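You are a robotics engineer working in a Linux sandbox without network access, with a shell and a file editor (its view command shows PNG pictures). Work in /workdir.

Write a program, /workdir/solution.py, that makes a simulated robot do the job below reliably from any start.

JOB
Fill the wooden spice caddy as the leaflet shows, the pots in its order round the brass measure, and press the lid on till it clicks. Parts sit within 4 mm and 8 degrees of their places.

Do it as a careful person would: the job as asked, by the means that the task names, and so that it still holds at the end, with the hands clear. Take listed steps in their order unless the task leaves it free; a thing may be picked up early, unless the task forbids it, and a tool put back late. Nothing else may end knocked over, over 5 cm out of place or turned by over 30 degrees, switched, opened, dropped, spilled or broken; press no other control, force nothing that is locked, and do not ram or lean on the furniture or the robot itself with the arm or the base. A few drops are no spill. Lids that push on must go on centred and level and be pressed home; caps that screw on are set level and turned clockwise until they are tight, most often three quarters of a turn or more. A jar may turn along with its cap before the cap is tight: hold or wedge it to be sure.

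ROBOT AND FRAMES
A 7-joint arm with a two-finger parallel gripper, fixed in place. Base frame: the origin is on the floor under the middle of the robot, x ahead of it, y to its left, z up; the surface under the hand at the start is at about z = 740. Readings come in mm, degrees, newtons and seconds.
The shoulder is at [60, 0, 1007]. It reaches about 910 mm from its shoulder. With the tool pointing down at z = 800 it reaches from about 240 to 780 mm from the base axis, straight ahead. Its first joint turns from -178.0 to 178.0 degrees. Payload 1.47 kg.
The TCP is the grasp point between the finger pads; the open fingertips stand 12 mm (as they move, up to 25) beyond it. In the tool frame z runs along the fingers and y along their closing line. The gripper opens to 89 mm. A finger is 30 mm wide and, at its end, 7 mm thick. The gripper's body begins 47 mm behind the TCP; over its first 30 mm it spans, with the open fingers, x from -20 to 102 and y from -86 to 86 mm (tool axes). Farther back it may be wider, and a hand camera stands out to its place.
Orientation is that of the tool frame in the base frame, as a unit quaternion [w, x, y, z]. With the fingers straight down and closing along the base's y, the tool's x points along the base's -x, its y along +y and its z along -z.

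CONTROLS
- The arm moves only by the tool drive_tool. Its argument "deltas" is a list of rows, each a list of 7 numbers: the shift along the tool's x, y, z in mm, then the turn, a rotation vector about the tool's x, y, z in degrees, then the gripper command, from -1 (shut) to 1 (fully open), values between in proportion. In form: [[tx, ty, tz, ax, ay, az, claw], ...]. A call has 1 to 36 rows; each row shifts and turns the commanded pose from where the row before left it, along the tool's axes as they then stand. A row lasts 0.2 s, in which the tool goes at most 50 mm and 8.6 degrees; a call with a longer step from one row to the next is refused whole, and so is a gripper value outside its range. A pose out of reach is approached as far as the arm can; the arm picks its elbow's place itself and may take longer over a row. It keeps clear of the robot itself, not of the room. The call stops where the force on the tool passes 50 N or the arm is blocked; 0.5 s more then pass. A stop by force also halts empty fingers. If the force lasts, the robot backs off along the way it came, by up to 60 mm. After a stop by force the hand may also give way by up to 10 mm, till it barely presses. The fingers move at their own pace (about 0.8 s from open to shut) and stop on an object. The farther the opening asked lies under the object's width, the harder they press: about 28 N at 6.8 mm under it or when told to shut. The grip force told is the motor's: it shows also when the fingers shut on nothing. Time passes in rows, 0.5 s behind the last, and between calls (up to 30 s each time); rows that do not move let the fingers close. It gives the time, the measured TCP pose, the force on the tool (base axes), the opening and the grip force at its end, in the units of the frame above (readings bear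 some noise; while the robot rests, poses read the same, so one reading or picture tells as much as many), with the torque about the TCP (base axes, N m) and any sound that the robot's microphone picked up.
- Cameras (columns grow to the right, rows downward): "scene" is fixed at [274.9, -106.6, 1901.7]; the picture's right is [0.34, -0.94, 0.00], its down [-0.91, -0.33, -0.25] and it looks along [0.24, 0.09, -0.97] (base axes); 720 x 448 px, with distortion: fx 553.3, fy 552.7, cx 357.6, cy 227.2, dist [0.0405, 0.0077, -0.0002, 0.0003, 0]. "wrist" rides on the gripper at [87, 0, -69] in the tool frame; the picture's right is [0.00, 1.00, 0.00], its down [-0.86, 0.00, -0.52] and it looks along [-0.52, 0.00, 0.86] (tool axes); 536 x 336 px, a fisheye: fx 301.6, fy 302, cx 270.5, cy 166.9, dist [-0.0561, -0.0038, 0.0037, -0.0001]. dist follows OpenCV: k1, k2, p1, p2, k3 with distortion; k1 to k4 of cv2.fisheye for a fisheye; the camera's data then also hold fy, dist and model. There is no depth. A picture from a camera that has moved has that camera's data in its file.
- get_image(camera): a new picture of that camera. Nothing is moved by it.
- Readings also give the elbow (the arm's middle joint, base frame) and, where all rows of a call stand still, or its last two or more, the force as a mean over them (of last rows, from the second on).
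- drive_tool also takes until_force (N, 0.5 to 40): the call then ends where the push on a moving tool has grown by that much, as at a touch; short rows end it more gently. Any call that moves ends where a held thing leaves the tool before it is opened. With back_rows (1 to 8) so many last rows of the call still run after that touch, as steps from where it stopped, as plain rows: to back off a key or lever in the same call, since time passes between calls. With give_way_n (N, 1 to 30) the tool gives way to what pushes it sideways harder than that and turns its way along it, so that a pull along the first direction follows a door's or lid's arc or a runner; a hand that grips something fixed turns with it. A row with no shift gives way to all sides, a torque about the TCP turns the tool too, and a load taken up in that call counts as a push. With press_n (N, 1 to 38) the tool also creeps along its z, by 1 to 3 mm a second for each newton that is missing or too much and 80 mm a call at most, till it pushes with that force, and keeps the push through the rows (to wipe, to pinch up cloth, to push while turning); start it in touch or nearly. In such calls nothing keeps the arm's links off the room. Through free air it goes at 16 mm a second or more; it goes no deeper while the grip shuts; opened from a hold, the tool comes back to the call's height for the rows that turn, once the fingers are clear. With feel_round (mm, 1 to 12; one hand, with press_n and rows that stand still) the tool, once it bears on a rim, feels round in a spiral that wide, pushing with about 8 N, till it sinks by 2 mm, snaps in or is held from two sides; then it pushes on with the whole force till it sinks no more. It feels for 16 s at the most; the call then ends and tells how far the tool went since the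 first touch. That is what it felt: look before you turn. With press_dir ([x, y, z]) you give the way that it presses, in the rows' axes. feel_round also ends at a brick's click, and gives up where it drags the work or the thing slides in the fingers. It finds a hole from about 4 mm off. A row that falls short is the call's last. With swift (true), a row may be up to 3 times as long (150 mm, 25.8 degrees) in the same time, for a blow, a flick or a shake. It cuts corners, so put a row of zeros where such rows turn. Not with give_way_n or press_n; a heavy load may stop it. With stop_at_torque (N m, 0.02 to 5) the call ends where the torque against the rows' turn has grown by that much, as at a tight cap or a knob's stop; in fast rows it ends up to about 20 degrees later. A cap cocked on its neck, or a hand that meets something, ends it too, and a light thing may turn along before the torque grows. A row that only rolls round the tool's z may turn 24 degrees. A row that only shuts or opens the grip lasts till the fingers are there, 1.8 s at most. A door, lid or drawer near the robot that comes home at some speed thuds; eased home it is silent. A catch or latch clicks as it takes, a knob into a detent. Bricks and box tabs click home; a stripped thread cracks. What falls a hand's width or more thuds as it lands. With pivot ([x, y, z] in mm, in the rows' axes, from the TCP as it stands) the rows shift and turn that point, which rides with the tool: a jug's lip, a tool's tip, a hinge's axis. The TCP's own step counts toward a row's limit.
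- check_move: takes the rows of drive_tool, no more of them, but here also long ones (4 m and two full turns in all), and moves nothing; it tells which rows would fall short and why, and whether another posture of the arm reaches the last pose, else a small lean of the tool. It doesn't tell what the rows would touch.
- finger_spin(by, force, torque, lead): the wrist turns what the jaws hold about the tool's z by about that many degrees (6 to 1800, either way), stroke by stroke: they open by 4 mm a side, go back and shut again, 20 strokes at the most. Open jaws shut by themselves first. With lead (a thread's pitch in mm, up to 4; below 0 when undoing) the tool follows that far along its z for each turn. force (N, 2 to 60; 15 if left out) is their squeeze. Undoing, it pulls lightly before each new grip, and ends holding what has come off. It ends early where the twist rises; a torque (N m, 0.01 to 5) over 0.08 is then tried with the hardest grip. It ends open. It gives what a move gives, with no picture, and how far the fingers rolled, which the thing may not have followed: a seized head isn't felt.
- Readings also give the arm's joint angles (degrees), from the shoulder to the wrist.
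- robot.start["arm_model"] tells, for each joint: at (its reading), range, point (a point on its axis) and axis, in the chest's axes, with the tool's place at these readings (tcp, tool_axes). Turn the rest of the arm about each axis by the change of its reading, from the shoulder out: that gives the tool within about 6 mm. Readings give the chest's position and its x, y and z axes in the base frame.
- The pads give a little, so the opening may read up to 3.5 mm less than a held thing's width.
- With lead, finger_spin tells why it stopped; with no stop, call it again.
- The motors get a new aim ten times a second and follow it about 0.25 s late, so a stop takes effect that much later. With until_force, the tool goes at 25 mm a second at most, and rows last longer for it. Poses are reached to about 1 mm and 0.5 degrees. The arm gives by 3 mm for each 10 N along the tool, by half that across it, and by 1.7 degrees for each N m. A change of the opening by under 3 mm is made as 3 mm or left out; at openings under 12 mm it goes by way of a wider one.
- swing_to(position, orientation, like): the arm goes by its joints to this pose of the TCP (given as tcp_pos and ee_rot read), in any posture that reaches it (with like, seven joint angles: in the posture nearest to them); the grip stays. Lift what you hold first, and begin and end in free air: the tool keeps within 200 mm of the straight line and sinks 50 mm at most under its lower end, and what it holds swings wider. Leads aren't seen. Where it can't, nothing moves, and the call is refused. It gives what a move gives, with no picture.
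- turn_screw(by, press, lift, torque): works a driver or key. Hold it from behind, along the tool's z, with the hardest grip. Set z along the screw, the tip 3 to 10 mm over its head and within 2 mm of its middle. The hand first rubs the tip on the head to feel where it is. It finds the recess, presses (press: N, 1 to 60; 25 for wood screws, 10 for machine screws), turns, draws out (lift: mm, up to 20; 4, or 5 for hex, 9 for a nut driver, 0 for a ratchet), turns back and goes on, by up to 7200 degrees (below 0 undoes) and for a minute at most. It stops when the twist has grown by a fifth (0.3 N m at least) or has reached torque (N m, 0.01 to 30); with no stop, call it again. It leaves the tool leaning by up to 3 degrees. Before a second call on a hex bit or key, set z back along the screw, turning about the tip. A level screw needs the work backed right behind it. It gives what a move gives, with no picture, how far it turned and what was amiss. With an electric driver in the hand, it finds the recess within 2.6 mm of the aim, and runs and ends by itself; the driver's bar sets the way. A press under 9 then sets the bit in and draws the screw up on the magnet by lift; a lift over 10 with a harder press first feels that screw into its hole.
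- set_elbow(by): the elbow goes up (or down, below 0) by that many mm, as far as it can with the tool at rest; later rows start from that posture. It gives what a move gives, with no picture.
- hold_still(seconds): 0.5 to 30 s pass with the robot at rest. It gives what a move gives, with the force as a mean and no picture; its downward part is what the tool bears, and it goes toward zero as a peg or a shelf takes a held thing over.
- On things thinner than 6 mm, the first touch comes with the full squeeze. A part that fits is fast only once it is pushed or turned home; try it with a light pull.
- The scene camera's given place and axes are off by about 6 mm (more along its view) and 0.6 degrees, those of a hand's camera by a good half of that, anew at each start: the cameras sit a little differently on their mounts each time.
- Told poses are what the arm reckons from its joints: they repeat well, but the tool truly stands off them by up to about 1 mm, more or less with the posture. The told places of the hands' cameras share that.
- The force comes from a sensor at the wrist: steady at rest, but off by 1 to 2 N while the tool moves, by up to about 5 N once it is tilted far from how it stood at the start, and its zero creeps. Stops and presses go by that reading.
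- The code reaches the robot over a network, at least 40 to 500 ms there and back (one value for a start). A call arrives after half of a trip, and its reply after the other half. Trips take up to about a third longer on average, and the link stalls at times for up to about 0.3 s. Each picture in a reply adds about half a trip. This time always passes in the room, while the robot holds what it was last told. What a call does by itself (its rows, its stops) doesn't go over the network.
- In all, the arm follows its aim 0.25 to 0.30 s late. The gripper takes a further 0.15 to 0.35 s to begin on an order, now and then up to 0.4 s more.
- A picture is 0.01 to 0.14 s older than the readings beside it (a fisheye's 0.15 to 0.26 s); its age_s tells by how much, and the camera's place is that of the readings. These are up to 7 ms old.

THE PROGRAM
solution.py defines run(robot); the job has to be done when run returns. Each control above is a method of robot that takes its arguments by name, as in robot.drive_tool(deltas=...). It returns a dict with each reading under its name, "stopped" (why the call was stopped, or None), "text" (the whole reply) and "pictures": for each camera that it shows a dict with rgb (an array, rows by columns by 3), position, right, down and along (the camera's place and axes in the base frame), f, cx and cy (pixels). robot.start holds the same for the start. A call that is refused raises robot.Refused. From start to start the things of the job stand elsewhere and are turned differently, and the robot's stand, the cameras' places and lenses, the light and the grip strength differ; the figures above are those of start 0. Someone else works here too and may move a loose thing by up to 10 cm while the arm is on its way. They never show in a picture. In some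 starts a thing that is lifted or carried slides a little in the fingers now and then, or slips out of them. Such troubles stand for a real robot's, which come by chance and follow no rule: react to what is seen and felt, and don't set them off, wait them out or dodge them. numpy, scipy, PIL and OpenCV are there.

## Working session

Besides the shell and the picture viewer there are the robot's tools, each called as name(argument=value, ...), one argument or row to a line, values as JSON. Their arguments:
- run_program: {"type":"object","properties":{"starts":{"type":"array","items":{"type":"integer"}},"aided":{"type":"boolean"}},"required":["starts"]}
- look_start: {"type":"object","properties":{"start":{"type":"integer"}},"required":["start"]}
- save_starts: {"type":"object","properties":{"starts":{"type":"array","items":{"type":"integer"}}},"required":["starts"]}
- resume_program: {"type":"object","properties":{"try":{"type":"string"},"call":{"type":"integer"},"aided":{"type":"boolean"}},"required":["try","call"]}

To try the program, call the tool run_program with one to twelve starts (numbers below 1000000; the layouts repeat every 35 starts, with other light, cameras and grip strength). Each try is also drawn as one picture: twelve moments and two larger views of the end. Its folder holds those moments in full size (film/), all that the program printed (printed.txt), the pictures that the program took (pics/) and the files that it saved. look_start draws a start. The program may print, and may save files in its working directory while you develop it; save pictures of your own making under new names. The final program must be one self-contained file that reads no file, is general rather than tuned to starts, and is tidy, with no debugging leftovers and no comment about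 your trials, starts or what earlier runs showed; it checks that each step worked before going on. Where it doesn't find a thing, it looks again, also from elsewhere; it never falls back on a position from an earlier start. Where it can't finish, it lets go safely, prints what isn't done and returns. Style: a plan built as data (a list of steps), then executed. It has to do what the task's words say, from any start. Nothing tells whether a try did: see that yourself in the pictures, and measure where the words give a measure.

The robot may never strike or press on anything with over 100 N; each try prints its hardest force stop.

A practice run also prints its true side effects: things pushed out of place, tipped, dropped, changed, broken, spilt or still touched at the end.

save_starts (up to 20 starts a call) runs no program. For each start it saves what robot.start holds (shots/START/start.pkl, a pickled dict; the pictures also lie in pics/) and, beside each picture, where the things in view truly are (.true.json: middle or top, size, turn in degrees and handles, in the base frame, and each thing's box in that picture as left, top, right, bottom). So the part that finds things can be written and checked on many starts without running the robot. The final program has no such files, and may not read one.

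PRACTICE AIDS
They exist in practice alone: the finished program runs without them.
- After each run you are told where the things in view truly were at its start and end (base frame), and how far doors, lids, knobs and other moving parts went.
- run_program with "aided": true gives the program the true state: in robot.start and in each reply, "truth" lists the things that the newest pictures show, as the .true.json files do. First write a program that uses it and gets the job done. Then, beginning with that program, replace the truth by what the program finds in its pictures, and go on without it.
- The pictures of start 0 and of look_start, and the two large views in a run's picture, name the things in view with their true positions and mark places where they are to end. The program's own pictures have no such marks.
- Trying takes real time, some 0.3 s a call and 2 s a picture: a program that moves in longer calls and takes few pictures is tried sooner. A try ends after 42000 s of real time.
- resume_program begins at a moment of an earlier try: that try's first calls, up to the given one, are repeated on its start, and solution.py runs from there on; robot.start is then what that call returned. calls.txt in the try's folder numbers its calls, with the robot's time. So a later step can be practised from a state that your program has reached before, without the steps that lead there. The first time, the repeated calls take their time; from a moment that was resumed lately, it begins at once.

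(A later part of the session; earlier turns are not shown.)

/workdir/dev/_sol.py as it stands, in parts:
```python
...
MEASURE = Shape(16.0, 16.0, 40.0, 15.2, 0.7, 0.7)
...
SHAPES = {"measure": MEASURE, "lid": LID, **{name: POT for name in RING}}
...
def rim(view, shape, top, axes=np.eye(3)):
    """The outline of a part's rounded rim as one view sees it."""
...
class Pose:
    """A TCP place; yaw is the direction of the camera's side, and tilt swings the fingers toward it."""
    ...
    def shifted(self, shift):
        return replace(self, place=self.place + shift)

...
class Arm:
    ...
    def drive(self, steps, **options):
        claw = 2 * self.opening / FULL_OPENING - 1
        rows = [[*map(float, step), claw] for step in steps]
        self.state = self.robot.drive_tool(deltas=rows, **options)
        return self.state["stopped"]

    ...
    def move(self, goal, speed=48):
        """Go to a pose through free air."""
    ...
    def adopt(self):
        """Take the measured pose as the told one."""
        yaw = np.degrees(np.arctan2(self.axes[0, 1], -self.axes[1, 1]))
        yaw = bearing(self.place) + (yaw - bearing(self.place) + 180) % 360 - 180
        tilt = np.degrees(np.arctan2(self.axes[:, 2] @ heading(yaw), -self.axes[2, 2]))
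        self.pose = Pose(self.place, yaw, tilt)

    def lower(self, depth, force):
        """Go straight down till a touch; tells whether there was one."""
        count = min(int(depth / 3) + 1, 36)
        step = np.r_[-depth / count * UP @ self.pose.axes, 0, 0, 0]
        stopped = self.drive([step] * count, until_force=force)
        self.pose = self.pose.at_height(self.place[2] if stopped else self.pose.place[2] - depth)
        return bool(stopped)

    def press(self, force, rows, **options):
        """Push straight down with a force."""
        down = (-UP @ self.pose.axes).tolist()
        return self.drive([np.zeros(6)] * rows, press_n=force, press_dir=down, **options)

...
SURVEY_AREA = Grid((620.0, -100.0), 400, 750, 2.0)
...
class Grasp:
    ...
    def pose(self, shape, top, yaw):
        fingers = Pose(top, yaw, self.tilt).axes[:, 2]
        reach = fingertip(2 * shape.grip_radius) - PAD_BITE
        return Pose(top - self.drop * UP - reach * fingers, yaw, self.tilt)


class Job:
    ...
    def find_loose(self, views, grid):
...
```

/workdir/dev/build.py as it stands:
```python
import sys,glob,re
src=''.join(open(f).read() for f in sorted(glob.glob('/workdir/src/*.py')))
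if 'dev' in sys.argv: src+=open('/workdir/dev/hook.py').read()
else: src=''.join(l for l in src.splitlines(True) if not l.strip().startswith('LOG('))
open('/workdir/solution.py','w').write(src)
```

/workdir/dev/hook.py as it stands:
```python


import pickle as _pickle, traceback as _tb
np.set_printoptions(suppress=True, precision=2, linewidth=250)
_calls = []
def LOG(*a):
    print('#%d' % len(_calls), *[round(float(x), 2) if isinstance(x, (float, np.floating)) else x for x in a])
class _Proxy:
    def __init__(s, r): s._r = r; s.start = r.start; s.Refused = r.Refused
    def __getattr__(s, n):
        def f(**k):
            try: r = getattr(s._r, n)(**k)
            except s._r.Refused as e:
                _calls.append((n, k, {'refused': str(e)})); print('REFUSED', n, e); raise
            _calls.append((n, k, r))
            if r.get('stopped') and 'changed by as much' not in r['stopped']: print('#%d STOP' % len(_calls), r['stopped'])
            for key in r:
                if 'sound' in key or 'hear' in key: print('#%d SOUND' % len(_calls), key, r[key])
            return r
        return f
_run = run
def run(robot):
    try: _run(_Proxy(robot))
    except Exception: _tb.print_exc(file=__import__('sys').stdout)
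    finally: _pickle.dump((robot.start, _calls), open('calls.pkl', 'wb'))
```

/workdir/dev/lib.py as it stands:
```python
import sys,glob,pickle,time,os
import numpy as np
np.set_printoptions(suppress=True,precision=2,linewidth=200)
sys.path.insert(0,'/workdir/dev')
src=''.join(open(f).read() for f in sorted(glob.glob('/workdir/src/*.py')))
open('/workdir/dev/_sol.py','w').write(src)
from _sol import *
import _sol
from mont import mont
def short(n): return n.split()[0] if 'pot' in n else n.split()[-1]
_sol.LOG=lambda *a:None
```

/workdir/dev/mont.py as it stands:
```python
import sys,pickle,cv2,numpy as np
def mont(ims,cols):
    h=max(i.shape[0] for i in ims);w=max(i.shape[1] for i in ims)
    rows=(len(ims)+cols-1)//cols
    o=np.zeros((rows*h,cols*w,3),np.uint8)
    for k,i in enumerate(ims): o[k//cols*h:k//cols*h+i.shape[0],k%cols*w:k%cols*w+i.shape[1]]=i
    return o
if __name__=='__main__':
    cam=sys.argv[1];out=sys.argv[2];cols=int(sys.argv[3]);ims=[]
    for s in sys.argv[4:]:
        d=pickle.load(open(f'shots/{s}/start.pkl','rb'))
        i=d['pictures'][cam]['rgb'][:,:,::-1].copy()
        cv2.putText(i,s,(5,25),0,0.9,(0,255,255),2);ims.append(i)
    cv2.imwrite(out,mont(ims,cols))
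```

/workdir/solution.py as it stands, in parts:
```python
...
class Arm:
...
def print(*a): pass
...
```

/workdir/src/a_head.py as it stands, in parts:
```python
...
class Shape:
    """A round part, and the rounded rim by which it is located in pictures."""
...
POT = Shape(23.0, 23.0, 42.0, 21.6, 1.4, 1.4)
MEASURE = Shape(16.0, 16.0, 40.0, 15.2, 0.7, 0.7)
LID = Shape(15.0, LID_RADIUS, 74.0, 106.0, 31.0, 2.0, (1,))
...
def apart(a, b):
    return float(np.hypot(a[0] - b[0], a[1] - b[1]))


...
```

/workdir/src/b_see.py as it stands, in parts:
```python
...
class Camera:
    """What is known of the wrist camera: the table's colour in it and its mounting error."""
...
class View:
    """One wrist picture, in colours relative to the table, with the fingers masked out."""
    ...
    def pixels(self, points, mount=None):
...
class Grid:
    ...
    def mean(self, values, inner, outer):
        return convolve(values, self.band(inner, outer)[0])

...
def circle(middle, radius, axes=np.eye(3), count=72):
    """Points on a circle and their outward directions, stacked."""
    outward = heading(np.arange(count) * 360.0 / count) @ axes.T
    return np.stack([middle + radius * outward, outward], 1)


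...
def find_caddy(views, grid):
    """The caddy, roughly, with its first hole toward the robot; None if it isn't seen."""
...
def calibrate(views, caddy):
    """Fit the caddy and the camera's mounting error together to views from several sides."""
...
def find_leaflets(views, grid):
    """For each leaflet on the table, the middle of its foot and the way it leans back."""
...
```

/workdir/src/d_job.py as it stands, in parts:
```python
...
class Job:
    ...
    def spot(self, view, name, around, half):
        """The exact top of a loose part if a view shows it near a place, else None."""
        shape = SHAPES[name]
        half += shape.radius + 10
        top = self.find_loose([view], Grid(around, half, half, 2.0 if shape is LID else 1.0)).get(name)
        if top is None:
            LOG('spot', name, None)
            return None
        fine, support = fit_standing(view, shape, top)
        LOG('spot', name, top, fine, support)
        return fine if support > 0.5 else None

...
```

```bash
cd /workdir; cat > dev/t9.py <<'EOF'
from lib import *
class R: start={'tcp_pos':[0,0,0]}
for d in sorted(glob.glob('runs/007_*')):
    t0=time.time()
    log=pickle.load(open(d+'/explore.pkl','rb')); T={short(t['name']):t for l in log for t in l['truth'] if 'docker' not in t['name']}
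    for l in log:
        for t in l['truth']:
            if t['name']=='spice caddy leaflet': T['leaflet']=t
    j=Job(R); cam=j.camera; V=lambda tag:[View(l['pictures']['wrist'],cam,89) for l in log if l['tag']==tag and 'wrist' in l['pictures']]
    sv=V('survey'); cal=V('cal'); g=SURVEY_AREA
    c=find_caddy(sv[:1],g); 
    if c is None: print('no caddy in first'); c=find_caddy(sv,g)
    e0=c.top[:2]-T['caddy']['centre'][:2]
    c,m,sup=calibrate(cal+sv[2:],c); cam.mount=m; j.caddy=c
    print(d[-7:],'rough',e0,'fine',c.top-np.r_[T['caddy']['centre'][:2],774],'ang',round((c.angle-T['caddy']['yaw']+90+25.7)%(360/7)-25.7,2),'mount',m,round(sup,2))
    sv=V('survey')
    lf=find_leaflets(sv,g); P=j.find_loose(sv,g)
    print('    leaf',[(l[0][:2]+[96.5,0]-T['leaflet']['centre'][:2],l[1]-T['leaflet']['yaw']-90) for l in lf],{n:(None if P.get(n) is None else round(apart(P[n],T[n]['centre']),1)) for n in SHAPES},round(time.time()-t0,1))
EOF
python3 dev/t9.py
```

```text
_start1 rough [1. 4.] fine [0.26 0.77 0.09] ang -0.33 mount [-1.57 -0.77  7.33 -0.3   0.27 -0.15] 0.93
    leaf [(array([0.5, 2. ]), 0.0), (array([208.5, 392. ]), 0.0)] {'measure': 2.2, 'lid': 4.1, 'yellow': 1.4, 'red': 1.0, 'white': 2.2, 'green': 1.0, 'black': 1.0, 'beige': 1.0, 'brown': 1.0} 10.8
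start10 rough [3. 2.] fine [-1.38  0.77 -0.65] ang -0.35 mount [-0.13  3.05  0.88 -0.05 -0.02  0.29] 0.97
    leaf [(array([0.5, 0. ]), 0.0)] {'measure': 2.0, 'lid': 4.5, 'yellow': 0.0, 'red': 2.2, 'white': 2.2, 'green': 1.4, 'black': 3.0, 'beige': 2.2, 'brown': 2.8} 8.0
start11 rough [ 9. -2.] fine [ 0.53  0.63 -0.13] ang -0.57 mount [-1.59  3.49  3.9  -0.59 -0.24  0.21] 0.94
    leaf [(array([2.5, 4. ]), 0.0), (array([ 14.5, 670. ]), 2.0)] {'measure': 4.1, 'lid': 5.1, 'yellow': 1.0, 'red': 3.2, 'white': 2.2, 'green': 1.4, 'black': 2.2, 'beige': 5.0, 'brown': 1.4} 6.8
start15 rough [-5.  4.] fine [-1.01 -0.61 -1.52] ang 0.41 mount [-2.59 -5.99 -4.41 -0.09  0.02 -0.27] 0.97
    leaf [(array([  7.5, 857. ]), 0.0), (array([1.5, 3. ]), 0.0)] {'measure': 473.3, 'lid': 3.2, 'yellow': 3.2, 'red': 1.4, 'white': 3.0, 'green': 3.0, 'black': 2.2, 'beige': 4.2, 'brown': 437.0} 6.3
start16 rough [ 0. -2.] fine [ 0.32 -0.14  0.02] ang -0.15 mount [ 1.48 -0.23  1.88 -0.15 -0.33  0.01] 0.94
    leaf [(array([1.5, 2. ]), -1.0), (array([241.5, 582. ]), -1.0)] {'measure': 1.4, 'lid': 3.2, 'yellow': 2.0, 'red': 1.0, 'white': 2.2, 'green': 2.2, 'black': 1.0, 'beige': 2.2, 'brown': 1.4} 6.0
start19 rough [0. 0.] fine [ 0.28 -0.64 -0.6 ] ang 0.21 mount [-0.63  0.99 -6.56  0.08 -0.23  0.24] 0.97
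    leaf [(array([ 0.5, -2. ]), 0.0), (array([  2.5, 692. ]), 0.0)] {'measure': 1.4, 'lid': 2.8, 'yellow': 4.0, 'red': 1.0, 'white': 1.0, 'green': 2.8, 'black': 1.4, 'beige': 1.4, 'brown': 2.8} 6.6
start21 rough [ 1. -1.] fine [ 0.49  1.71 -0.06] ang 0.16 mount [-4.36 -1.7   3.43 -0.12  0.29 -0.04] 0.96
    leaf [(array([2.5, 4. ]), 0.0), (array([  0.5, 842. ]), 0.0)] {'measure': 2.2, 'lid': 4.5, 'yellow': 1.0, 'red': 1.0, 'white': 2.0, 'green': 1.0, 'black': 2.2, 'beige': 3.2, 'brown': 1.0} 7.7
start25 rough [6. 1.] fine [-0.43  0.04 -0.32] ang 0.21 mount [ 0.17  2.43 -2.35 -0.25 -0.05  0.07] 0.92
    leaf [(array([-0.5,  1. ]), 0.0), (array([215.5, 569. ]), 0.0)] {'measure': 2.2, 'lid': 1.4, 'yellow': 1.4, 'red': 1.0, 'white': 1.0, 'green': 2.2, 'black': 1.4, 'beige': 1.0, 'brown': 1.0} 9.8
_start3 rough [ 6. -3.] fine [ 0.54  0.66 -0.26] ang 0.07 mount [-1.48  1.88 -4.41 -0.48 -0.17  0.06] 0.95
    leaf [(array([2.5, 0. ]), 0.0)] {'measure': 2.2, 'lid': 2.2, 'yellow': 1.4, 'red': 1.0, 'white': 2.2, 'green': 1.0, 'black': 2.2, 'beige': 2.2, 'brown': 3.6} 8.2
start31 rough [5. 2.] fine [ 1.19  0.42 -0.32] ang -0.52 mount [ 0.09  3.22  3.21 -0.2   0.03 -0.56] 0.91
    leaf [(array([0.5, 0. ]), 0.0), (array([212.5, 540. ]), -2.0), (array([ 210.5, -564. ]), 0.0)] {'measure': 2.2, 'lid': 3.0, 'yellow': 1.4, 'red': 2.2, 'white': 0.0, 'green': 1.0, 'black': 1.0, 'beige': 4.1, 'brown': 1.4} 6.7
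_start7 rough [1. 8.] fine [-0.51  0.08 -0.59] ang 0.1 mount [ 3.28 -0.87 -5.61 -0.08 -0.17  0.12] 0.95
    leaf [(array([0.5, 0. ]), 0.0), (array([  0.5, 842. ]), 0.0)] {'measure': 1.0, 'lid': 3.0, 'yellow': 2.2, 'red': 0.0, 'white': 1.4, 'green': 1.0, 'black': 4.5, 'beige': 4.1, 'brown': 3.6} 6.5
_start9 rough [4. 6.] fine [-0.01 -0.16 -0.48] ang -0.03 mount [ 2.48 -0.44 -5.89 -0.21  0.01  0.2 ] 0.91
    leaf [(array([ 1.5, -6. ]), 1.0), (array([  5.5, 768. ]), 1.0)] {'measure': 2.2, 'lid': 2.0, 'yellow': 3.2, 'red': 1.4, 'white': 2.2, 'green': 1.0, 'black': 1.0, 'beige': 1.4, 'brown': 2.8} 8.9
```

```bash
cd /workdir; python3 dev/build.py dev; wc solution.py
```

```text
  928  4861 41087 solution.py
```

run_program(
  starts=[0],
  aided=true,
)

```text
start 0: the program ran to its end; ended at 41 s after 22 calls; force stops 0; side effects: none; picture: runs/008_start0/film.png
truly, at the start (base frame, mm): round wooden spice caddy middle [646.0, -7.0, 757.0], turned -86.0 degrees; yellow turmeric pot middle [786.0, 342.0, 761.0], turned 13.0 degrees; red chilli pot middle [347.0, 250.0, 761.0], turned -86.0 degrees; white salt pot middle [724.0, 170.0, 761.0], turned -53.0 degrees; green fennel pot middle [692.0, 329.0, 761.0], turned -34.0 degrees; black mustard pot middle [587.0, 157.0, 761.0], turned 62.0 degrees; beige coriander pot middle [455.0, 273.0, 761.0], turned 22.0 degrees; brown cumin pot middle [594.0, 326.0, 761.0], turned -131.0 degrees; brass measure middle [459.0, -11.0, 760.0], turned -170.0 degrees; wooden window lid middle [588.0, -334.0, 777.0], turned -59.0 degrees
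truly, at the end (base frame, mm): round wooden spice caddy middle [646.0, -7.0, 757.0], turned -86.0 degrees; yellow turmeric pot middle [786.0, 342.0, 761.0], turned 13.0 degrees; red chilli pot middle [347.0, 250.0, 761.0], turned -86.0 degrees; white salt pot middle [724.0, 170.0, 761.0], turned -53.0 degrees; green fennel pot middle [692.0, 329.0, 761.0], turned -34.0 degrees; black mustard pot middle [587.0, 157.0, 761.0], turned 62.0 degrees; beige coriander pot middle [455.0, 273.0, 761.0], turned 22.0 degrees; brown cumin pot middle [594.0, 326.0, 761.0], turned -131.0 degrees; brass measure middle [459.0, -11.0, 760.0], turned -170.0 degrees; wooden window lid middle [588.0, -334.0, 777.0], turned -59.0 degrees; spice caddy leaflet middle [877.0, -5.0, 873.0], turned -91.0 degrees
#16 calib Caddy(top=array([646.25,  -6.95, 773.49]), angle=np.float64(184.11961792381786)) [ 0.59  4.46  1.97 -0.28  0.15 -0.01] 0.98
#16 loose {'lid': array([ 588., -334.,  814.]), 'black': array([588., 156., 782.]), 'green': array([692., 326., 782.]), 'brown': array([594., 324., 782.]), 'red': array([348., 250., 782.]), 'white': array([724., 168., 782.]), 'yellow': array([786., 340., 782.]), 'beige': array([456., 272., 782.]), 'measure': array([460., -14., 780.])} [(array([782.,  -6., 740.]), 0.0), (array([992., 508., 740.]), 0.0), (array([ 998., -516.,  740.]), 0.0)]
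#16 grasp measure Grasp(tilt=0.0, drop=9.0, pick_yaw=np.float64(-2.004534032105904), place_yaw=np.float64(-0.6791597307806782))
#18 spot measure [460. -12. 780.] [458.38 -11.53 780.  ] 0.4
seat ['measure'] the measure is not where it was seen
#18 grasp measure Grasp(tilt=0.0, drop=9.0, pick_yaw=np.float64(-2.004534032105904), place_yaw=np.float64(-0.6791597307806782))
#20 spot measure [460. -12. 780.] [458.87 -11.62 780.41] 0.49
seat ['measure'] the measure is not where it was seen
#20 grasp measure Grasp(tilt=0.0, drop=9.0, pick_yaw=np.float64(-2.004534032105904), place_yaw=np.float64(-0.6791597307806782))
#22 spot measure [460. -12. 780.] [458.62 -11.58 780.22] 0.44
seat ['measure'] the measure is not where it was seen
```

```bash
cd /workdir; ls runs/008_start0 runs/008_start0/pics; cat > dev/rl.py <<'EOF'
from lib import *
def load(d):
    start,calls=pickle.load(open(d+'/calls.pkl','rb'))
    return start,calls
def truth_of(start,calls,upto=None):
    T={}
    for r in [start]+[c[2] for c in calls[:upto]]:
        for t in r.get('truth',[]) or []:
            if 'docker' not in t['name']: T[short(t['name'])]=t
    return T
def mount_of(d):
    import re
    for l in open(d+'/printed.txt'):
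        if ' calib ' in l:
            m=re.findall(r'\[([^\]]*)\]',l)[-1]; return np.array([float(x) for x in m.split()])
def camera_of(d):
    start,calls=load(d); cam=Camera()
    first=[c for c in calls if c[0]=='get_image'][0]
    View(first[2]['pictures']['wrist'],cam,89); cam.mount=mount_of(d); return cam
def view_at(calls,cam,n):
    "n is the 1-based call number of a get_image"
    assert calls[n-1][0]=='get_image',calls[n-1][0]
    w=[c[2]['gripper_width'] for c in calls[:n] if 'gripper_width' in c[2]][-1]
    return View(calls[n-1][2]['pictures']['wrist'],cam,w)
def draw(view,outlines,scale=4,box=None,cols=((0,255,0),(0,0,255),(255,0,0),(0,255,255))):
    im=cv2.resize(view.lens['rgb'][...,::-1].copy(),None,fx=scale,fy=scale,interpolation=cv2.INTER_CUBIC)
    allp=[]
    for o,c in zip(outlines,cols*5):
        px=(view.pixels(o[:,0] if o.ndim==3 else o)+0.5)*scale-0.5; allp.append(px)
        for p in px: cv2.circle(im,(int(round(p[0])),int(round(p[1]))),1,c,-1)
    if box:
        m=np.concatenate(allp).mean(0).astype(int); im=cv2.copyMakeBorder(im,box,box,box,box,0); im=im[m[1]:m[1]+2*box,m[0]:m[0]+2*box]
    return im
EOF
cat > dev/t12.py <<'EOF'
from rl import *
d='runs/008_start0'; start,calls=load(d); cam=camera_of(d)
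v=view_at(calls,cam,18)
top=np.array([458.6,-11.5,780])
cv2.imwrite('viz/a.png',mont([draw(v,[top[None]],8,300),draw(v,[rim(v,MEASURE,top)],8,300)],2))
EOF
python3 dev/t12.py
```

```text
runs/008_start0:
calls.pkl
calls.txt
film
film.png
pics
printed.txt
solution.py

runs/008_start0/pics:
000_scene.json
000_scene.png
000_wrist.json
000_wrist.png
002_wrist.json
002_wrist.png
005_wrist.json
005_wrist.png
007_wrist.json
007_wrist.png
010_wrist.json
010_wrist.png
012_wrist.json
012_wrist.png
015_wrist.json
015_wrist.png
017_wrist.json
017_wrist.png
020_wrist.json
020_wrist.png
023_wrist.json
023_wrist.png
025_wrist.json
025_wrist.png
027_wrist.json
027_wrist.png
```

View /workdir/viz/a.png

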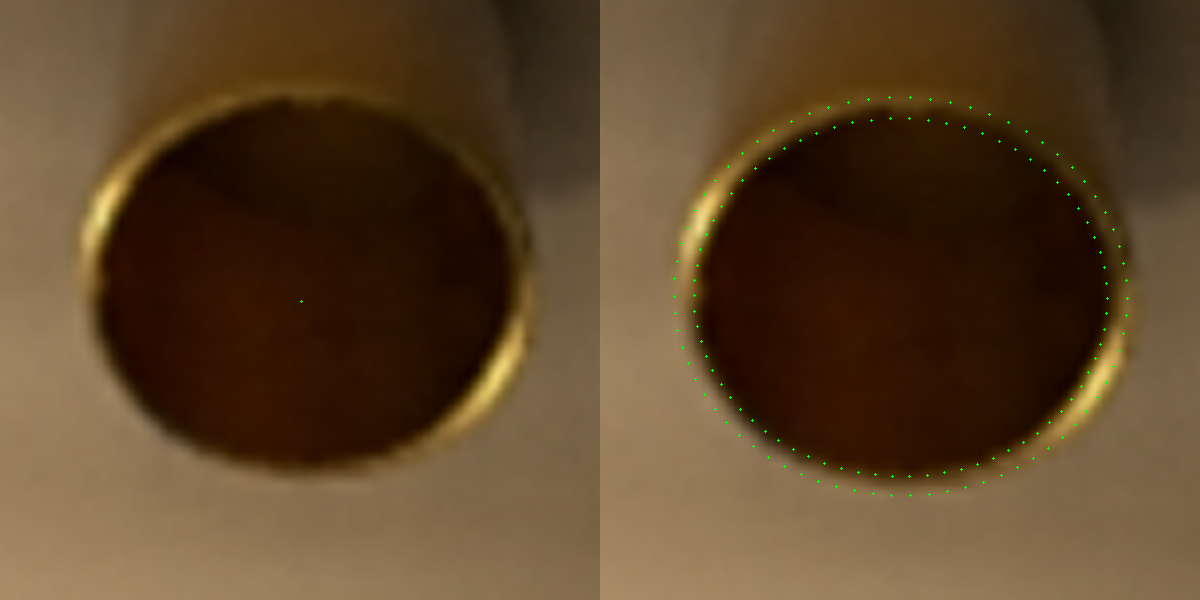

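```bash
cd /workdir; python3 - <<'EOF'
import re
p='src/a_head.py'; s=open(p).read()
s=s.replace("MEASURE = Shape(16.0, 16.0, 40.0, 15.2, 0.7, 0.7)","MEASURE = Shape(16.0, 16.0, 40.0, 15.2, 0.7, 0.8, (-1,))")
open(p,'w').write(s)
p='src/d_job.py'; s=open(p).read()
s=s.replace("support > 0.5 else None","support > 0.3 else None")
open(p,'w').write(s)
EOF
python3 dev/build.py dev
```

```text
(no output)
```

run_program(
  starts=[0],
  aided=true,
)

```text
start 0: the program ran to its end; ended at 347 s after 184 calls; force stops 0; side effects: none; picture: runs/009_start0/film.png
truly, at the start (base frame, mm): round wooden spice caddy middle [646.0, -7.0, 757.0], turned -86.0 degrees; yellow turmeric pot middle [786.0, 342.0, 761.0], turned 13.0 degrees; red chilli pot middle [347.0, 250.0, 761.0], turned -86.0 degrees; white salt pot middle [724.0, 170.0, 761.0], turned -53.0 degrees; green fennel pot middle [692.0, 329.0, 761.0], turned -34.0 degrees; black mustard pot middle [587.0, 157.0, 761.0], turned 62.0 degrees; beige coriander pot middle [455.0, 273.0, 761.0], turned 22.0 degrees; brown cumin pot middle [594.0, 326.0, 761.0], turned -131.0 degrees; brass measure middle [459.0, -11.0, 760.0], turned -170.0 degrees; wooden window lid middle [588.0, -334.0, 777.0], turned -59.0 degrees
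truly, at the end (base frame, mm): round wooden spice caddy middle [643.0, -8.0, 757.0], turned -88.0 degrees; yellow turmeric pot middle [572.0, -12.0, 781.0], turned -84.0 degrees; red chilli pot middle [599.0, -66.0, 781.0], turned -131.0 degrees; white salt pot middle [663.0, -77.0, 781.0], turned -86.0 degrees; green fennel pot middle [709.0, -35.0, 781.0], turned -116.0 degrees; black mustard pot middle [708.0, 27.0, 781.0], turned 46.0 degrees; beige coriander pot middle [656.0, 63.0, 781.0], turned -8.0 degrees; brown cumin pot middle [597.0, 46.0, 781.0], turned -159.0 degrees; brass measure middle [643.0, -7.0, 780.0], turned -171.0 degrees; wooden window lid middle [643.0, -7.0, 804.0], turned -27.0 degrees; spice caddy leaflet middle [877.0, -5.0, 873.0], turned -91.0 degrees
aw=np.float64(-0.6167377956654827))
#160 spot lid [ 588.39 -334.85  814.  ] [ 594.92 -339.55  813.88] 0.34
#164 gripped lid [ 594.92 -339.55  813.88] [ 588.56 -335.36  814.31] 0.83 (array([ 594.32, -337.74,  807.95]), np.float64(-1.7052376075015625), np.float64(0.2962962962962963))
#167 held lid [-2.85 -0.06 -1.98] 3.38 0.61
#169 insert lid True [ 0.44 -1.6   2.73]
#173 after (array([639.34,  -7.83, 839.28]), np.float64(6.2519401753702795), np.float64(0.5398230088495575)) [643.3   -6.28 839.12]
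#176 SOUND heard snap
#176 touch [ 0.7  -0.22  2.33]
#177 press 10 [ 0.7  -0.22  2.33] t: 334.5
tcp_pos: [644.0, -6.5, 865.7]
ee_rot: [0.001, 1.0, -0.006, 0.0]
wrist_force: [-5.2, 0.4, 10.1]
mean force: [-4.66, 0.31, 9.08]
moment: [-0.05, 0.13, -0.01]
gripper_width: 0.0
grip_force: 21.7
joint angles: [1.6, 27.6, -2.6, 96.9, 1.3, 55.5, -0.7]
elbow: [242.3, 3.1, 1242.0]
joints allow a turn about the tool's z of: [210.0, -210.0]
chest position: [-0.2, 0.0, 1007.0]
chest axes: [[1.0, 0.0, 0.0003], [0.0, 1.0, 0.0], [-0.0003, 0.0, 1.0]]
#178 press 20 [ 0.7  -0.22  2.23] t: 336.8
tcp_pos: [644.0, -6.5, 865.6]
ee_rot: [0.001, 1.0, -0.006, 0.0]
wrist_force: [-10.6, 0.4, 19.6]
mean force: [-10.12, 0.38, 18.86]
moment: [-0.04, 0.28, -0.01]
gripper_width: 0.0
grip_force: 22.3
joint angles: [1.6, 27.7, -2.6, 96.8, 1.4, 55.5, -0.8]
elbow: [243.1, 3.1, 1242.0]
joints allow a turn about the tool's z of: [210.0, -210.0]
chest position: [-0.5, -0.1, 1006.9]
chest axes: [[1.0, 0.0, 0.0007], [0.0, 1.0, 0.0], [-0.0007, 0.0, 1.0]]
#179 press 30 [ 0.7  -0.22  2.23] t: 339.1
tcp_pos: [644.0, -6.5, 865.6]
ee_rot: [0.001, 1.0, -0.006, 0.0]
wrist_force: [-16.6, 0.3, 30.5]
mean force: [-15.93, 0.48, 29.13]
moment: [-0.01, 0.49, -0.01]
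gripper_width: 0.0
grip_force: 22.2
joint angles: [1.6, 27.8, -2.6, 96.8, 1.4, 55.5, -0.8]
elbow: [243.1, 3.1, 1242.0]
joints allow a turn about the tool's z of: [210.0, -210.0]
chest position: [-0.9, -0.1, 1006.9]
chest axes: [[1.0, 0.0, 0.001], [0.0, 1.0, 0.0], [-0.001, 0.0, 1.0]]
#180 press 38 [ 0.8  -0.22  2.23] t: 341.3
tcp_pos: [644.1, -6.5, 865.6]
ee_rot: [0.001, 1.0, -0.006, 0.001]
wrist_force: [-20.9, 0.7, 38.1]
mean force: [-20.38, 0.57, 37.06]
moment: [-0.05, 0.63, -0.01]
gripper_width: 0.0
grip_force: 22.0
joint angles: [1.6, 27.8, -2.6, 96.7, 1.4, 55.5, -0.8]
elbow: [243.1, 3.1, 1242.0]
joints allow a turn about the tool's z of: [210.0, -210.0]
chest position: [-1.2, 0.1, 1007.1]
chest axes: [[1.0, 0.0, 0.0013], [0.0, 1.0, 0.0], [-0.0013, 0.0, 1.0]]
```

```bash
cd /workdir; grep '^#' runs/009_start0/printed.txt | cut -c1-260; tail -25 runs/009_start0/calls.txt | cut -c1-200
```

```text
#16 calib Caddy(top=array([646.42,  -6.69, 773.29]), angle=np.float64(184.10407262040854)) [ 0.55  4.32  2.08 -0.3   0.13  0.02] 0.98
#16 loose {'lid': array([ 588., -332.,  814.]), 'black': array([588., 156., 782.]), 'green': array([692., 328., 782.]), 'brown': array([594., 324., 782.]), 'red': array([348., 250., 782.]), 'yellow': array([788., 342., 782.]), 'white': array([724., 170., 782.]
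#16 grasp measure Grasp(tilt=0.0, drop=9.0, pick_yaw=np.float64(-1.7183580016554572), place_yaw=np.float64(-0.6535894640445877))
#18 spot measure [460. -12. 780.] [458.78 -11.58 780.32] 0.66
#22 gripped measure [458.78 -11.58 780.32] [459.47 -11.8  780.43] 0.5 (array([457.49, -11.82, 778.77]), np.float64(-3.3816581528214913), np.float64(0.5925925925925926))
#25 held measure [-0.67  0.02 -0.29] -2.04 0.54
#25 hover [-0.17 -0.32 -0.06] -0.06 0.96
#27 insert measure True [0.45 0.06 0.84]
#31 after (array([647.89,  -6.77, 802.54]), np.float64(-0.7474458018725788), np.float64(0.8048780487804879)) [646.25  -7.01 799.23]
#31 grasp beige Grasp(tilt=0.0, drop=9.0, pick_yaw=np.float64(34.48395361545521), place_yaw=np.float64(6.101432258141331))
#33 spot beige [457. 273. 782.] [455.61 272.13 781.71] 0.64
#37 gripped beige [455.61 272.13 781.71] [456.49 271.54 782.45] 0.46 (array([457.5 , 272.22, 782.59]), np.float64(-3.1349599199185683), np.float64(0.4326923076923077))
#40 held beige [-1.72 -0.19 -1.37] -1.74 0.49
#40 hover [-0.02  0.33 -0.03] 0.11 0.94
#42 insert beige True [-0.19  0.18  1.45]
#46 after (array([656.37,  64.11, 799.75]), np.float64(-1.7998900607527752), np.float64(0.7727272727272727)) [657.21  64.17 801.21]
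#46 grasp black Grasp(tilt=0.0, drop=9.0, pick_yaw=np.float64(16.460014812040036), place_yaw=np.float64(2.5602100633052087))
#48 spot black [589. 156. 782.] [587.59 155.89 781.69] 0.45
#52 gripped black [587.59 155.89 781.69] [587.38 155.28 782.13] 0.48 (array([586.32, 155.04, 781.12]), np.float64(-1.4237762108705254), np.float64(0.47619047619047616))
#55 held black [-0.98  0.2  -1.33] 0.35 0.48
#55 hover [ 0.34 -0.42 -0.25] -0.02 0.87
#57 insert black True [0.09 0.35 1.15]
#61 after (array([707.47,  28.65, 798.42]), np.float64(-0.5080794054192344), np.float64(0.7532467532467533)) [708.88  28.58 800.96]
#61 grasp green Grasp(tilt=5.0, drop=9.0, pick_yaw=np.float64(27.428741221677576), place_yaw=np.float64(-52.933601860811876))
#63 spot green [694. 329. 782.] [693.55 329.42 782.21] 0.46
#67 gripped green [693.55 329.42 782.21] [693.43 329.46 782.  ] 0.4 (array([694.1 , 328.81, 782.64]), np.float64(-3.0978041542207024), np.float64(0.42452830188679247))
#70 held green [-2.66  1.98 -1.54] -1.21 0.55
#70 hover [-0.17 -0.08  0.05] 0.06 0.93
#72 insert green True [1.01 0.62 0.74]
#76 after (array([712.15, -30.92, 797.76]), np.float64(-0.43755873563554876), np.float64(0.7922077922077922)) [713.18 -33.56 801.01]
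#76 grasp white Grasp(tilt=0.0, drop=9.0, pick_yaw=np.float64(34.36063224255995), place_yaw=np.float64(2.8874026227219236))
#78 spot white [725. 170. 782.] [725.3  170.85 782.06] 0.53
#82 gripped white [725.3  170.85 782.06] [725.64 170.28 781.99] 0.42 (array([726.75, 171.  , 783.11]), np.float64(1.647743962212277), np.float64(0.4528301886792453))
#85 held white [ 0.37 -0.12 -1.48] -2.81 0.57
#85 hover [0.18 0.07 0.09] -0.05 0.85
#87 insert white True [ 1.65 -0.15  0.79]
#91 after (array([666.75, -75.91, 799.44]), np.float64(-1.1987044962481057), np.float64(0.7077922077922078)) [667.68 -75.73 801.1 ]
#91 grasp brown Grasp(tilt=0.0, drop=9.0, pick_yaw=np.float64(31.246929413476952), place_yaw=np.float64(4.836373707661969))
#93 spot brown [596. 326. 782.] [594.76 325.29 781.55] 0.47
#97 gripped brown [594.76 325.29 781.55] [595.18 324.91 781.35] 0.38 (array([594.83, 323.23, 781.61]), np.float64(-1.7203979937458873), np.float64(0.4166666666666667))
#100 held brown [-0.07 -0.47  0.13] 3.5 0.46
#100 hover [-0.49  0.32  0.14] 0.0 0.86
#102 insert brown True [ 0.83 -0.04 10.89]
#103 STOP stopped in row 3: it sank and bears again, or is held from two sides; the commanded pose is now the measured one
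#103 felt [ 0.13 -0.14 -0.41] t: 189.5
#108 after (array([597.7 ,  44.51, 799.62]), np.float64(-1.7856847493798862), np.float64(0.6948051948051948)) [597.61  45.85 801.24]
#108 grasp red Grasp(tilt=0.0, drop=9.0, pick_yaw=np.float64(40.959795981595796), place_yaw=np.float64(-6.893468545996078))
#110 spot red [349. 251. 782.] [347.96 249.61 781.46] 0.47
#114 gripped red [347.96 249.61 781.46] [348.45 248.19 782.02] 0.48 (array([347.89, 247.72, 781.33]), np.float64(-1.057386258583247), np.float64(0.47619047619047616))
#117 held red [-1.59  0.3  -1.43] -1.21 0.49
#117 hover [ 0.15 -0.31 -0.18] -0.12 0.8
#119 insert red True [ 0.16 -0.24 11.71]
#120 felt [-7.94 -0.04  0.71] t: 235.1
#125 after (array([604.93, -66.58, 801.88]), np.float64(-0.7690402055586513), np.float64(0.44805194805194803)) [605.84 -66.29 801.06]
#125 shift yellow [658. 278. 782.] Grasp(tilt=25.0, drop=9.0, pick_yaw=np.float64(25.1632095565721), place_yaw=np.float64(24.932912916015848))
#128 spot yellow [788. 342. 782.] [787.19 341.11 781.72] 0.56
#132 gripped yellow [787.19 341.11 781.72] [786.93 340.03 781.13] 0.43 (array([786.93, 339.93, 781.77]), np.float64(2.5067173691721876), np.float64(0.44339622641509435))
#139 grasp yellow Grasp(tilt=0.0, drop=9.0, pick_yaw=np.float64(24.932912916015848), place_yaw=np.float64(-71.36328664827079))
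#141 spot yellow [660. 278. 782.] [658.6  276.99 781.74] 0.45
#145 gripped yellow [658.6  276.99 781.74] [658.08 274.8  781.91] 0.46 (array([656.9 , 274.27, 780.6 ]), np.float64(-1.3068526666187974), np.float64(0.47706422018348627))
#148 held yellow [-0.73  2.12 -2.07] -1.79 0.5
#148 hover [-3.22  1.07  0.06] -0.09 0.54
#150 insert yellow True [ 0.86 -1.27 13.66]
#151 STOP stopped in row 3: it sank and bears again, or is held from two sides; the commanded pose is now the measured one
#151 felt [-1.04 -0.17  0.86] t: 291.4
#156 after (array([570.95,  -9.59, 797.41]), np.float64(0.5930675078670669), np.float64(0.8636363636363636)) [571.76 -11.18 801.12]
#156 grasp lid Grasp(tilt=0.0, drop=9.0, pick_yaw=np.float64(-32.16118372009919), place_yaw=np.float64(-0.6167377956654827))
#158 spot lid [ 589.5 -336.5  814. ] [ 594.89 -340.35  813.88] 0.4
#158 grasp lid Grasp(tilt=0.0, drop=9.0, pick_yaw=np.float64(-32.468907046603775), place_yaw=np.float64(-0.6167377956654827))
#160 spot lid [ 588.39 -334.85  814.  ] [ 594.92 -339.55  813.88] 0.34
#164 gripped lid [ 594.92 -339.55  813.88] [ 588.56 -335.36  814.31] 0.83 (array([ 594.32, -337.74,  807.95]), np.float64(-1.7052376075015625), np.float64(0.2962962962962963))
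#167 held lid [-2.85 -0.06 -1.98] 3.38 0.61
#169 insert lid True [ 0.44 -1.6   2.73]
#173 after (array([639.34,  -7.83, 839.28]), np.float64(6.2519401753702795), np.float64(0.5398230088495575)) [643.3   -6.28 839.12]
#176 SOUND heard snap
#176 touch [ 0.7  -0.22  2.33]
#177 press 10 [ 0.7  -0.22  2.33] t: 334.5
#178 press 20 [ 0.7  -0.22  2.23] t: 336.8
#179 press 30 [ 0.7  -0.22  2.23] t: 339.1
#180 press 38 [ 0.8  -0.22  2.23] t: 341.3
160 303.1 s get_image
161 304.9 s drive_tool
162 308.8 s drive_tool
163 310.8 s drive_tool
164 311.0 s get_image
165 313.2 s drive_tool
166 317.1 s drive_tool
167 317.3 s get_image
168 319.1 s drive_tool
169 321.1 s drive_tool
170 322.4 s drive_tool
171 324.5 s drive_tool
172 326.4 s drive_tool
173 326.6 s get_image
174 328.6 s drive_tool
175 329.9 s drive_tool
176 332.2 s drive_tool
177 334.5 s drive_tool
178 336.8 s drive_tool
179 339.1 s drive_tool
180 341.3 s drive_tool
181 342.6 s drive_tool
182 344.5 s drive_tool
183 346.4 s drive_tool
184 346.5 s get_image
```

View /workdir/runs/009_start0/film.png

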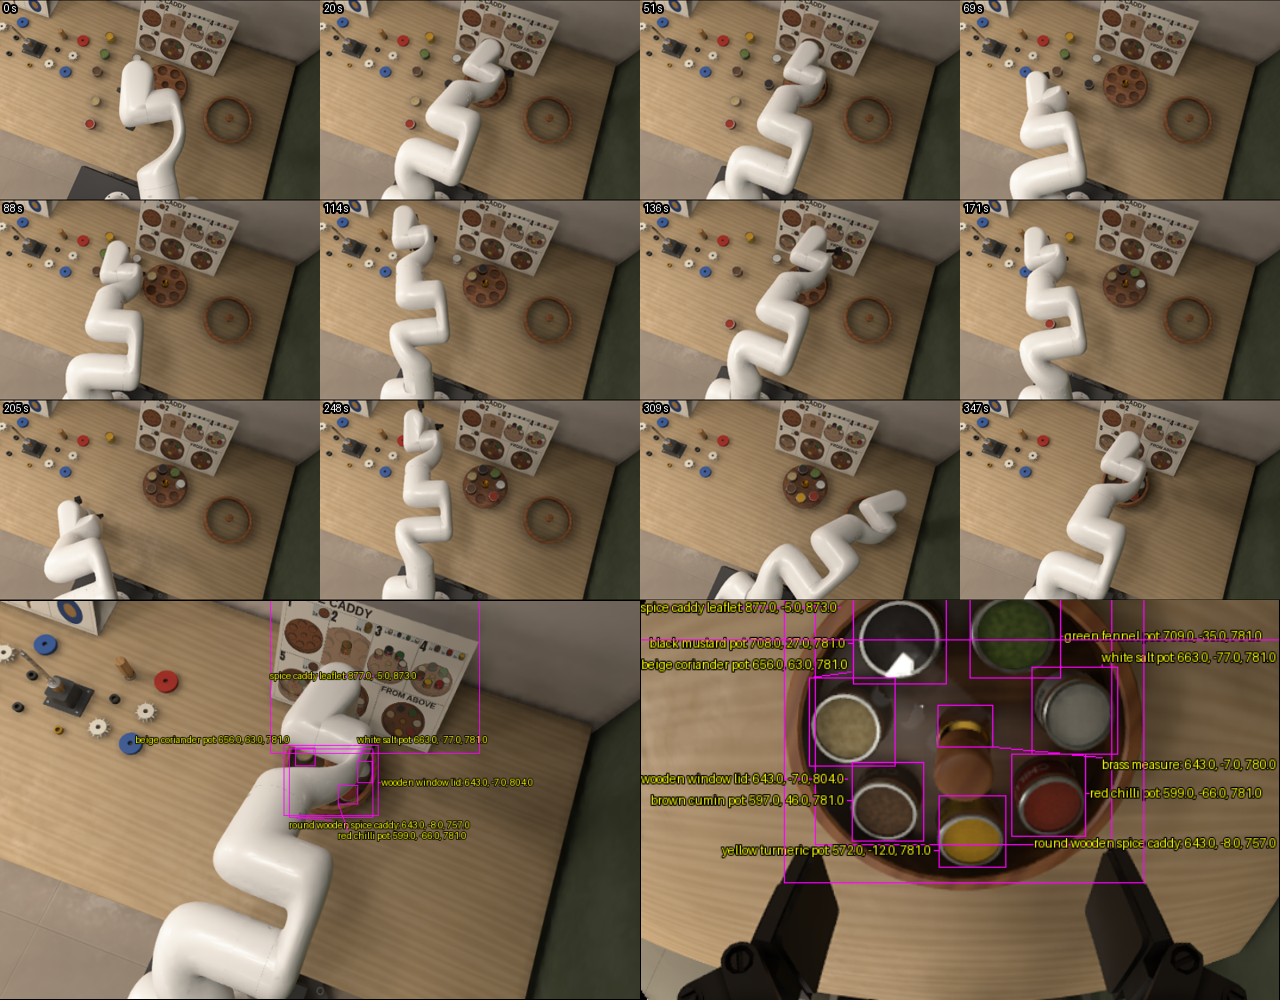

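```bash
cd /workdir; cat > dev/cs.py <<'EOF'
from rl import *
d=sys.argv[1]; start,calls=load(d); 
rng=[int(a) for a in sys.argv[2:]]
for a,b in zip(rng[::2],rng[1::2]):
  for n in range(a,b+1):
    name,k,r=calls[n-1]
    if name=='get_image':
        T={short(t['name']):(t['centre'],t.get('yaw'),t.get('tilt')) for t in r.get('truth',[]) if 'docker' not in t['name']}
        print(n,'image',{k:v[0] for k,v in T.items()} if os.environ.get('T') else ''); continue
    o={a:b for a,b in k.items() if a!='deltas'}
    print(n,name,len(k.get('deltas',[])),o,'t',r.get('t'),r.get('tcp_pos'),'F',r.get('wrist_force'),r.get('mean force'),'M',r.get('moment'),'w',r.get('gripper_width'),r.get('stopped'),r.get('heard',''))
EOF
python3 dev/cs.py runs/009_start0 100 104 117 122 148 152 167 177; python3 - <<'EOF'
import pickle
s,c=pickle.load(open('/workdir/runs/009_start0/calls.pkl','rb'))
print(c[119][2]['text']); print(c[102][2]['text']); print(c[175][2]['text']); print(c[175][2].keys()); print(c[116][2]['truth'][:2])
EOF
```

```text
100 image 
101 drive_tool 5 {} t 184.7 [598.9, 45.3, 827.1] F [0.2, 0.3, -0.3] None M [-0.04, 0.04, -0.01] w 46.0 None 
102 drive_tool 9 {'until_force': 4} t 186.4 [599.0, 45.0, 818.1] F [-0.2, 0.2, 0.5] None M [0.0, 0.04, -0.01] w 46.0 stopped in row 6: the force on the tool changed by as much as was asked; the commanded pose now lies on the row's line, as far along as the tool got 
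103 drive_tool 3 {'press_n': 10, 'press_dir': [0.0, 0.0, 0.9999999999999999], 'feel_round': 4} t 189.5 [598.3, 44.9, 806.8] F [-0.4, -0.1, 0.6] [-2.48, 0.25, 5.78] M [0.02, 0.01, -0.01] w 46.0 stopped in row 3: it sank and bears again, or is held from two sides; the commanded pose is now the measured one 
104 drive_tool 1 {} t 190.8 [598.3, 44.9, 806.8] F [0.0, 0.1, 0.3] [-0.15, 0.1, 0.43] M [-0.01, 0.0, -0.01] w 51.5 None 
117 image 
118 drive_tool 5 {} t 215.5 [606.7, -66.2, 824.8] F [0.0, 0.1, 0.1] None M [-0.02, 0.01, 0.0] w 46.0 None 
119 drive_tool 9 {'until_force': 4} t 217.2 [606.7, -66.1, 816.9] F [-0.1, 0.2, -0.2] None M [-0.03, 0.03, 0.0] w 46.0 stopped in row 5: the force on the tool changed by as much as was asked; the commanded pose now lies on the row's line, as far along as the tool got 
120 drive_tool 3 {'press_n': 10, 'press_dir': [0.0, 0.0, 1.0], 'feel_round': 4} t 235.1 [598.6, -65.9, 805.9] F [5.5, -1.2, 5.1] [-0.69, -0.51, 7.13] M [-0.04, -0.08, 0.01] w 46.0 None 
121 drive_tool 1 {} t 236.8 [598.6, -65.9, 805.7] F [0.1, 0.1, 0.4] [0.3, 0.24, 0.4] M [-0.02, 0.01, -0.01] w 51.5 None 
122 drive_tool 7 {} t 238.9 [593.1, -64.5, 871.0] F [0.1, -0.3, 0.3] None M [0.04, 0.03, -0.02] w 51.5 None 
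148 image 
149 drive_tool 5 {} t 286.8 [573.5, -13.7, 825.5] F [0.2, -0.1, -0.4] None M [0.0, 0.03, -0.01] w 45.5 None 
150 drive_tool 9 {'until_force': 4} t 288.3 [573.6, -13.8, 820.1] F [-0.3, 0.4, 0.5] None M [-0.03, 0.04, 0.0] w 45.5 stopped in row 4: the force on the tool changed by as much as was asked; the commanded pose now lies on the row's line, as far along as the tool got 
151 drive_tool 3 {'press_n': 10, 'press_dir': [0.0, 0.0, 0.9999999999999998], 'feel_round': 4} t 291.4 [571.7, -12.7, 807.3] F [0.2, 0.1, 0.9] [-2.29, 0.85, 5.72] M [0.0, 0.05, -0.01] w 45.5 stopped in row 3: it sank and bears again, or is held from two sides; the commanded pose is now the measured one 
152 drive_tool 1 {} t 293.2 [571.7, -12.7, 807.2] F [0.3, -0.1, 0.5] [0.25, -0.03, 0.64] M [0.02, 0.06, -0.01] w 52.4 None 
167 image 
168 drive_tool 5 {} t 319.1 [653.2, -6.7, 859.6] F [0.1, 0.2, -1.9] None M [-0.04, -0.01, 0.0] w 29.7 None 
169 drive_tool 7 {'until_force': 4} t 321.1 [652.7, -7.8, 848.5] F [-0.5, -0.6, -1.9] None M [0.01, 0.09, 0.0] w 29.7 stopped in row 7: the force on the tool changed by as much as was asked; the commanded pose now lies on the row's line, as far along as the tool got 
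170 drive_tool 1 {} t 322.4 [653.5, -6.3, 848.6] F [0.3, 0.0, 0.2] [-0.27, -0.62, -0.33] M [-0.01, 0.04, -0.01] w 36.1 None 
171 drive_tool 7 {} t 324.5 [653.1, -6.3, 919.4] F [0.3, -0.1, 0.2] None M [0.02, 0.05, -0.01] w 36.1 None 
172 drive_tool 1 {} t 326.4 [653.1, -6.3, 919.2] F [0.3, -0.1, 0.3] [0.29, -0.2, 0.24] M [0.01, 0.04, -0.01] w 88.8 None 
173 image 
174 drive_tool 1 {} t 328.6 [653.1, -6.2, 919.3] F [0.4, -0.3, 0.2] [0.3, -0.21, 0.22] M [0.05, 0.05, -0.01] w 0.0 None 
175 drive_tool 3 {} t 329.9 [643.7, -6.5, 884.4] F [0.3, 0.2, 0.1] None M [-0.03, 0.03, -0.01] w 0.0 None 
176 drive_tool 12 {'until_force': 4} t 332.2 [644.0, -6.5, 865.7] F [-0.3, 0.3, 1.4] None M [-0.05, 0.0, -0.01] w 0.0 stopped in row 8: the force on the tool changed by as much as was asked; the commanded pose now lies on the row's line, as far along as the tool got snap
177 drive_tool 8 {'press_n': 10, 'press_dir': [0.0, 0.0, 1.0]} t 334.5 [644.0, -6.5, 865.7] F [-5.2, 0.4, 10.1] [-4.66, 0.31, 9.08] M [-0.05, 0.13, -0.01] w 0.0 None 
t: 235.1
tcp_pos: [598.6, -65.9, 805.9]
ee_rot: [0.005, 0.999, -0.033, 0.011]
wrist_force: [5.5, -1.2, 5.1]
mean force: [-0.69, -0.51, 7.13]
moment: [-0.04, -0.08, 0.01]
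gripper_width: 46.0
grip_force: 27.8
joint angles: [-4.6, 25.1, -2.3, 112.2, 0.8, 41.4, -3.5]
elbow: [231.0, -15.9, 1250.0]
joints allow a turn about the tool's z of: [210.0, -210.0]
the tool went since the first touch: [-8.0, 0.5, -0.1]
chest position: [0.1, 0.0, 1007.0]
chest axes: [[1.0, 0.0, 0.0], [0.0, 1.0, 0.0], [0.0, 0.0, 1.0]]
t: 189.5
tcp_pos: [598.3, 44.9, 806.8]
ee_rot: [0.001, 0.999, 0.041, 0.002]
wrist_force: [-0.4, -0.1, 0.6]
mean force: [-2.48, 0.25, 5.78]
moment: [0.02, 0.01, -0.01]
gripper_width: 46.0
grip_force: 27.8
joint angles: [2.4, 25.2, 2.6, 111.6, -1.7, 43.0, 1.3]
elbow: [231.9, 10.1, 1249.9]
joints allow a turn about the tool's z of: [210.0, -210.0]
the tool went since the first touch: [-0.6, -0.1, -11.3]
chest position: [0.1, 0.0, 1007.0]
chest axes: [[1.0, 0.0, 0.0], [0.0, 1.0, 0.0], [0.0, 0.0, 1.0]]
stopped in row 3: it sank and bears again, or is held from two sides; the commanded pose is now the measured one
t: 332.2
tcp_pos: [644.0, -6.5, 865.7]
ee_rot: [0.001, 1.0, -0.006, -0.001]
wrist_force: [-0.3, 0.3, 1.4]
moment: [-0.05, 0.0, -0.01]
gripper_width: 0.0
grip_force: 22.4
joint angles: [1.6, 27.6, -2.6, 96.9, 1.3, 55.6, -0.7]
elbow: [242.3, 3.1, 1242.0]
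joints allow a turn about the tool's z of: [210.0, -210.0]
chest position: [0.1, 0.0, 1007.0]
chest axes: [[1.0, 0.0, 0.0], [0.0, 1.0, 0.0], [0.0, 0.0, 1.0]]
heard: snap
stopped in row 8: the force on the tool changed by as much as was asked; the commanded pose now lies on the row's line, as far along as the tool got
dict_keys(['stopped', 'text', 't', 'tcp_pos', 'ee_rot', 'wrist_force', 'moment', 'gripper_width', 'grip_force', 'joint angles', 'elbow', "joints allow a turn about the tool's z of", 'chest position', 'chest axes', 'heard', 'stopped in row 8', 'truth', 'pictures'])
[{'name': 'round wooden spice caddy', 'centre': [646.0, -7.0, 757.0], 'size': [218.0, 218.0, 34.0], 'yaw': -86.0, 'tilt': 0, 'foot_top_z': [740.0, 774.0]}, {'name': 'yellow turmeric pot', 'centre': [786.0, 342.0, 761.0], 'size': [46.0, 46.0, 42.0], 'yaw': 13.0, 'tilt': 0, 'foot_top_z': [740.0, 782.0]}]
```

```bash
cd /workdir; cat > dev/exp.py <<'EOF'
import sys,glob
src=''.join(open(f).read() for f in sorted(glob.glob('/workdir/src/*.py')))+open(sys.argv[1]).read()+open('/workdir/dev/hook.py').read()
open('/workdir/solution.py','w').write(src)
EOF
cat > dev/e1.py <<'EOF'

def run(robot):
    arm=Arm(robot); arm.opening=0.0; arm.adopt(); base=Pose(arm.place+[-0.7,-0.4,0],arm.pose.yaw,0.0)
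    def tr():
        T={t['name'].split()[0]:t for t in robot.get_image(camera='wrist')['truth']}
        return T['round']['centre'],T['round']['yaw'],T['brown']['centre'],T['brown']['tilt']
    for off in ((0,0),(-1.5,0),(1.5,0),(0,1.5),(0,-1.5),(-2.5,0),(2.5,0),(0,2.5),(0,-2.5),(-3.5,0),(3.5,0),(0,3.5),(0,-3.5),(5,0),(0,5)):
        arm.move(base.shifted(np.r_[off,12])); arm.move(base.shifted(np.r_[off,0]))
        p0=arm.place
        arm.lower(24,4); p1=arm.place
        arm.press(8,4); p2=arm.place; f=arm.state['mean force']; m=arm.state['moment']
        print(off,'at',p0-base.place,'touch',p1-base.place,'press',p2-base.place,f,m,tr())
        arm.drive([[0,0,-8,0,0,0]]*4+[np.zeros(6)]); arm.adopt()
EOF
python3 dev/exp.py dev/e1.py
```

```text
(no output)
```

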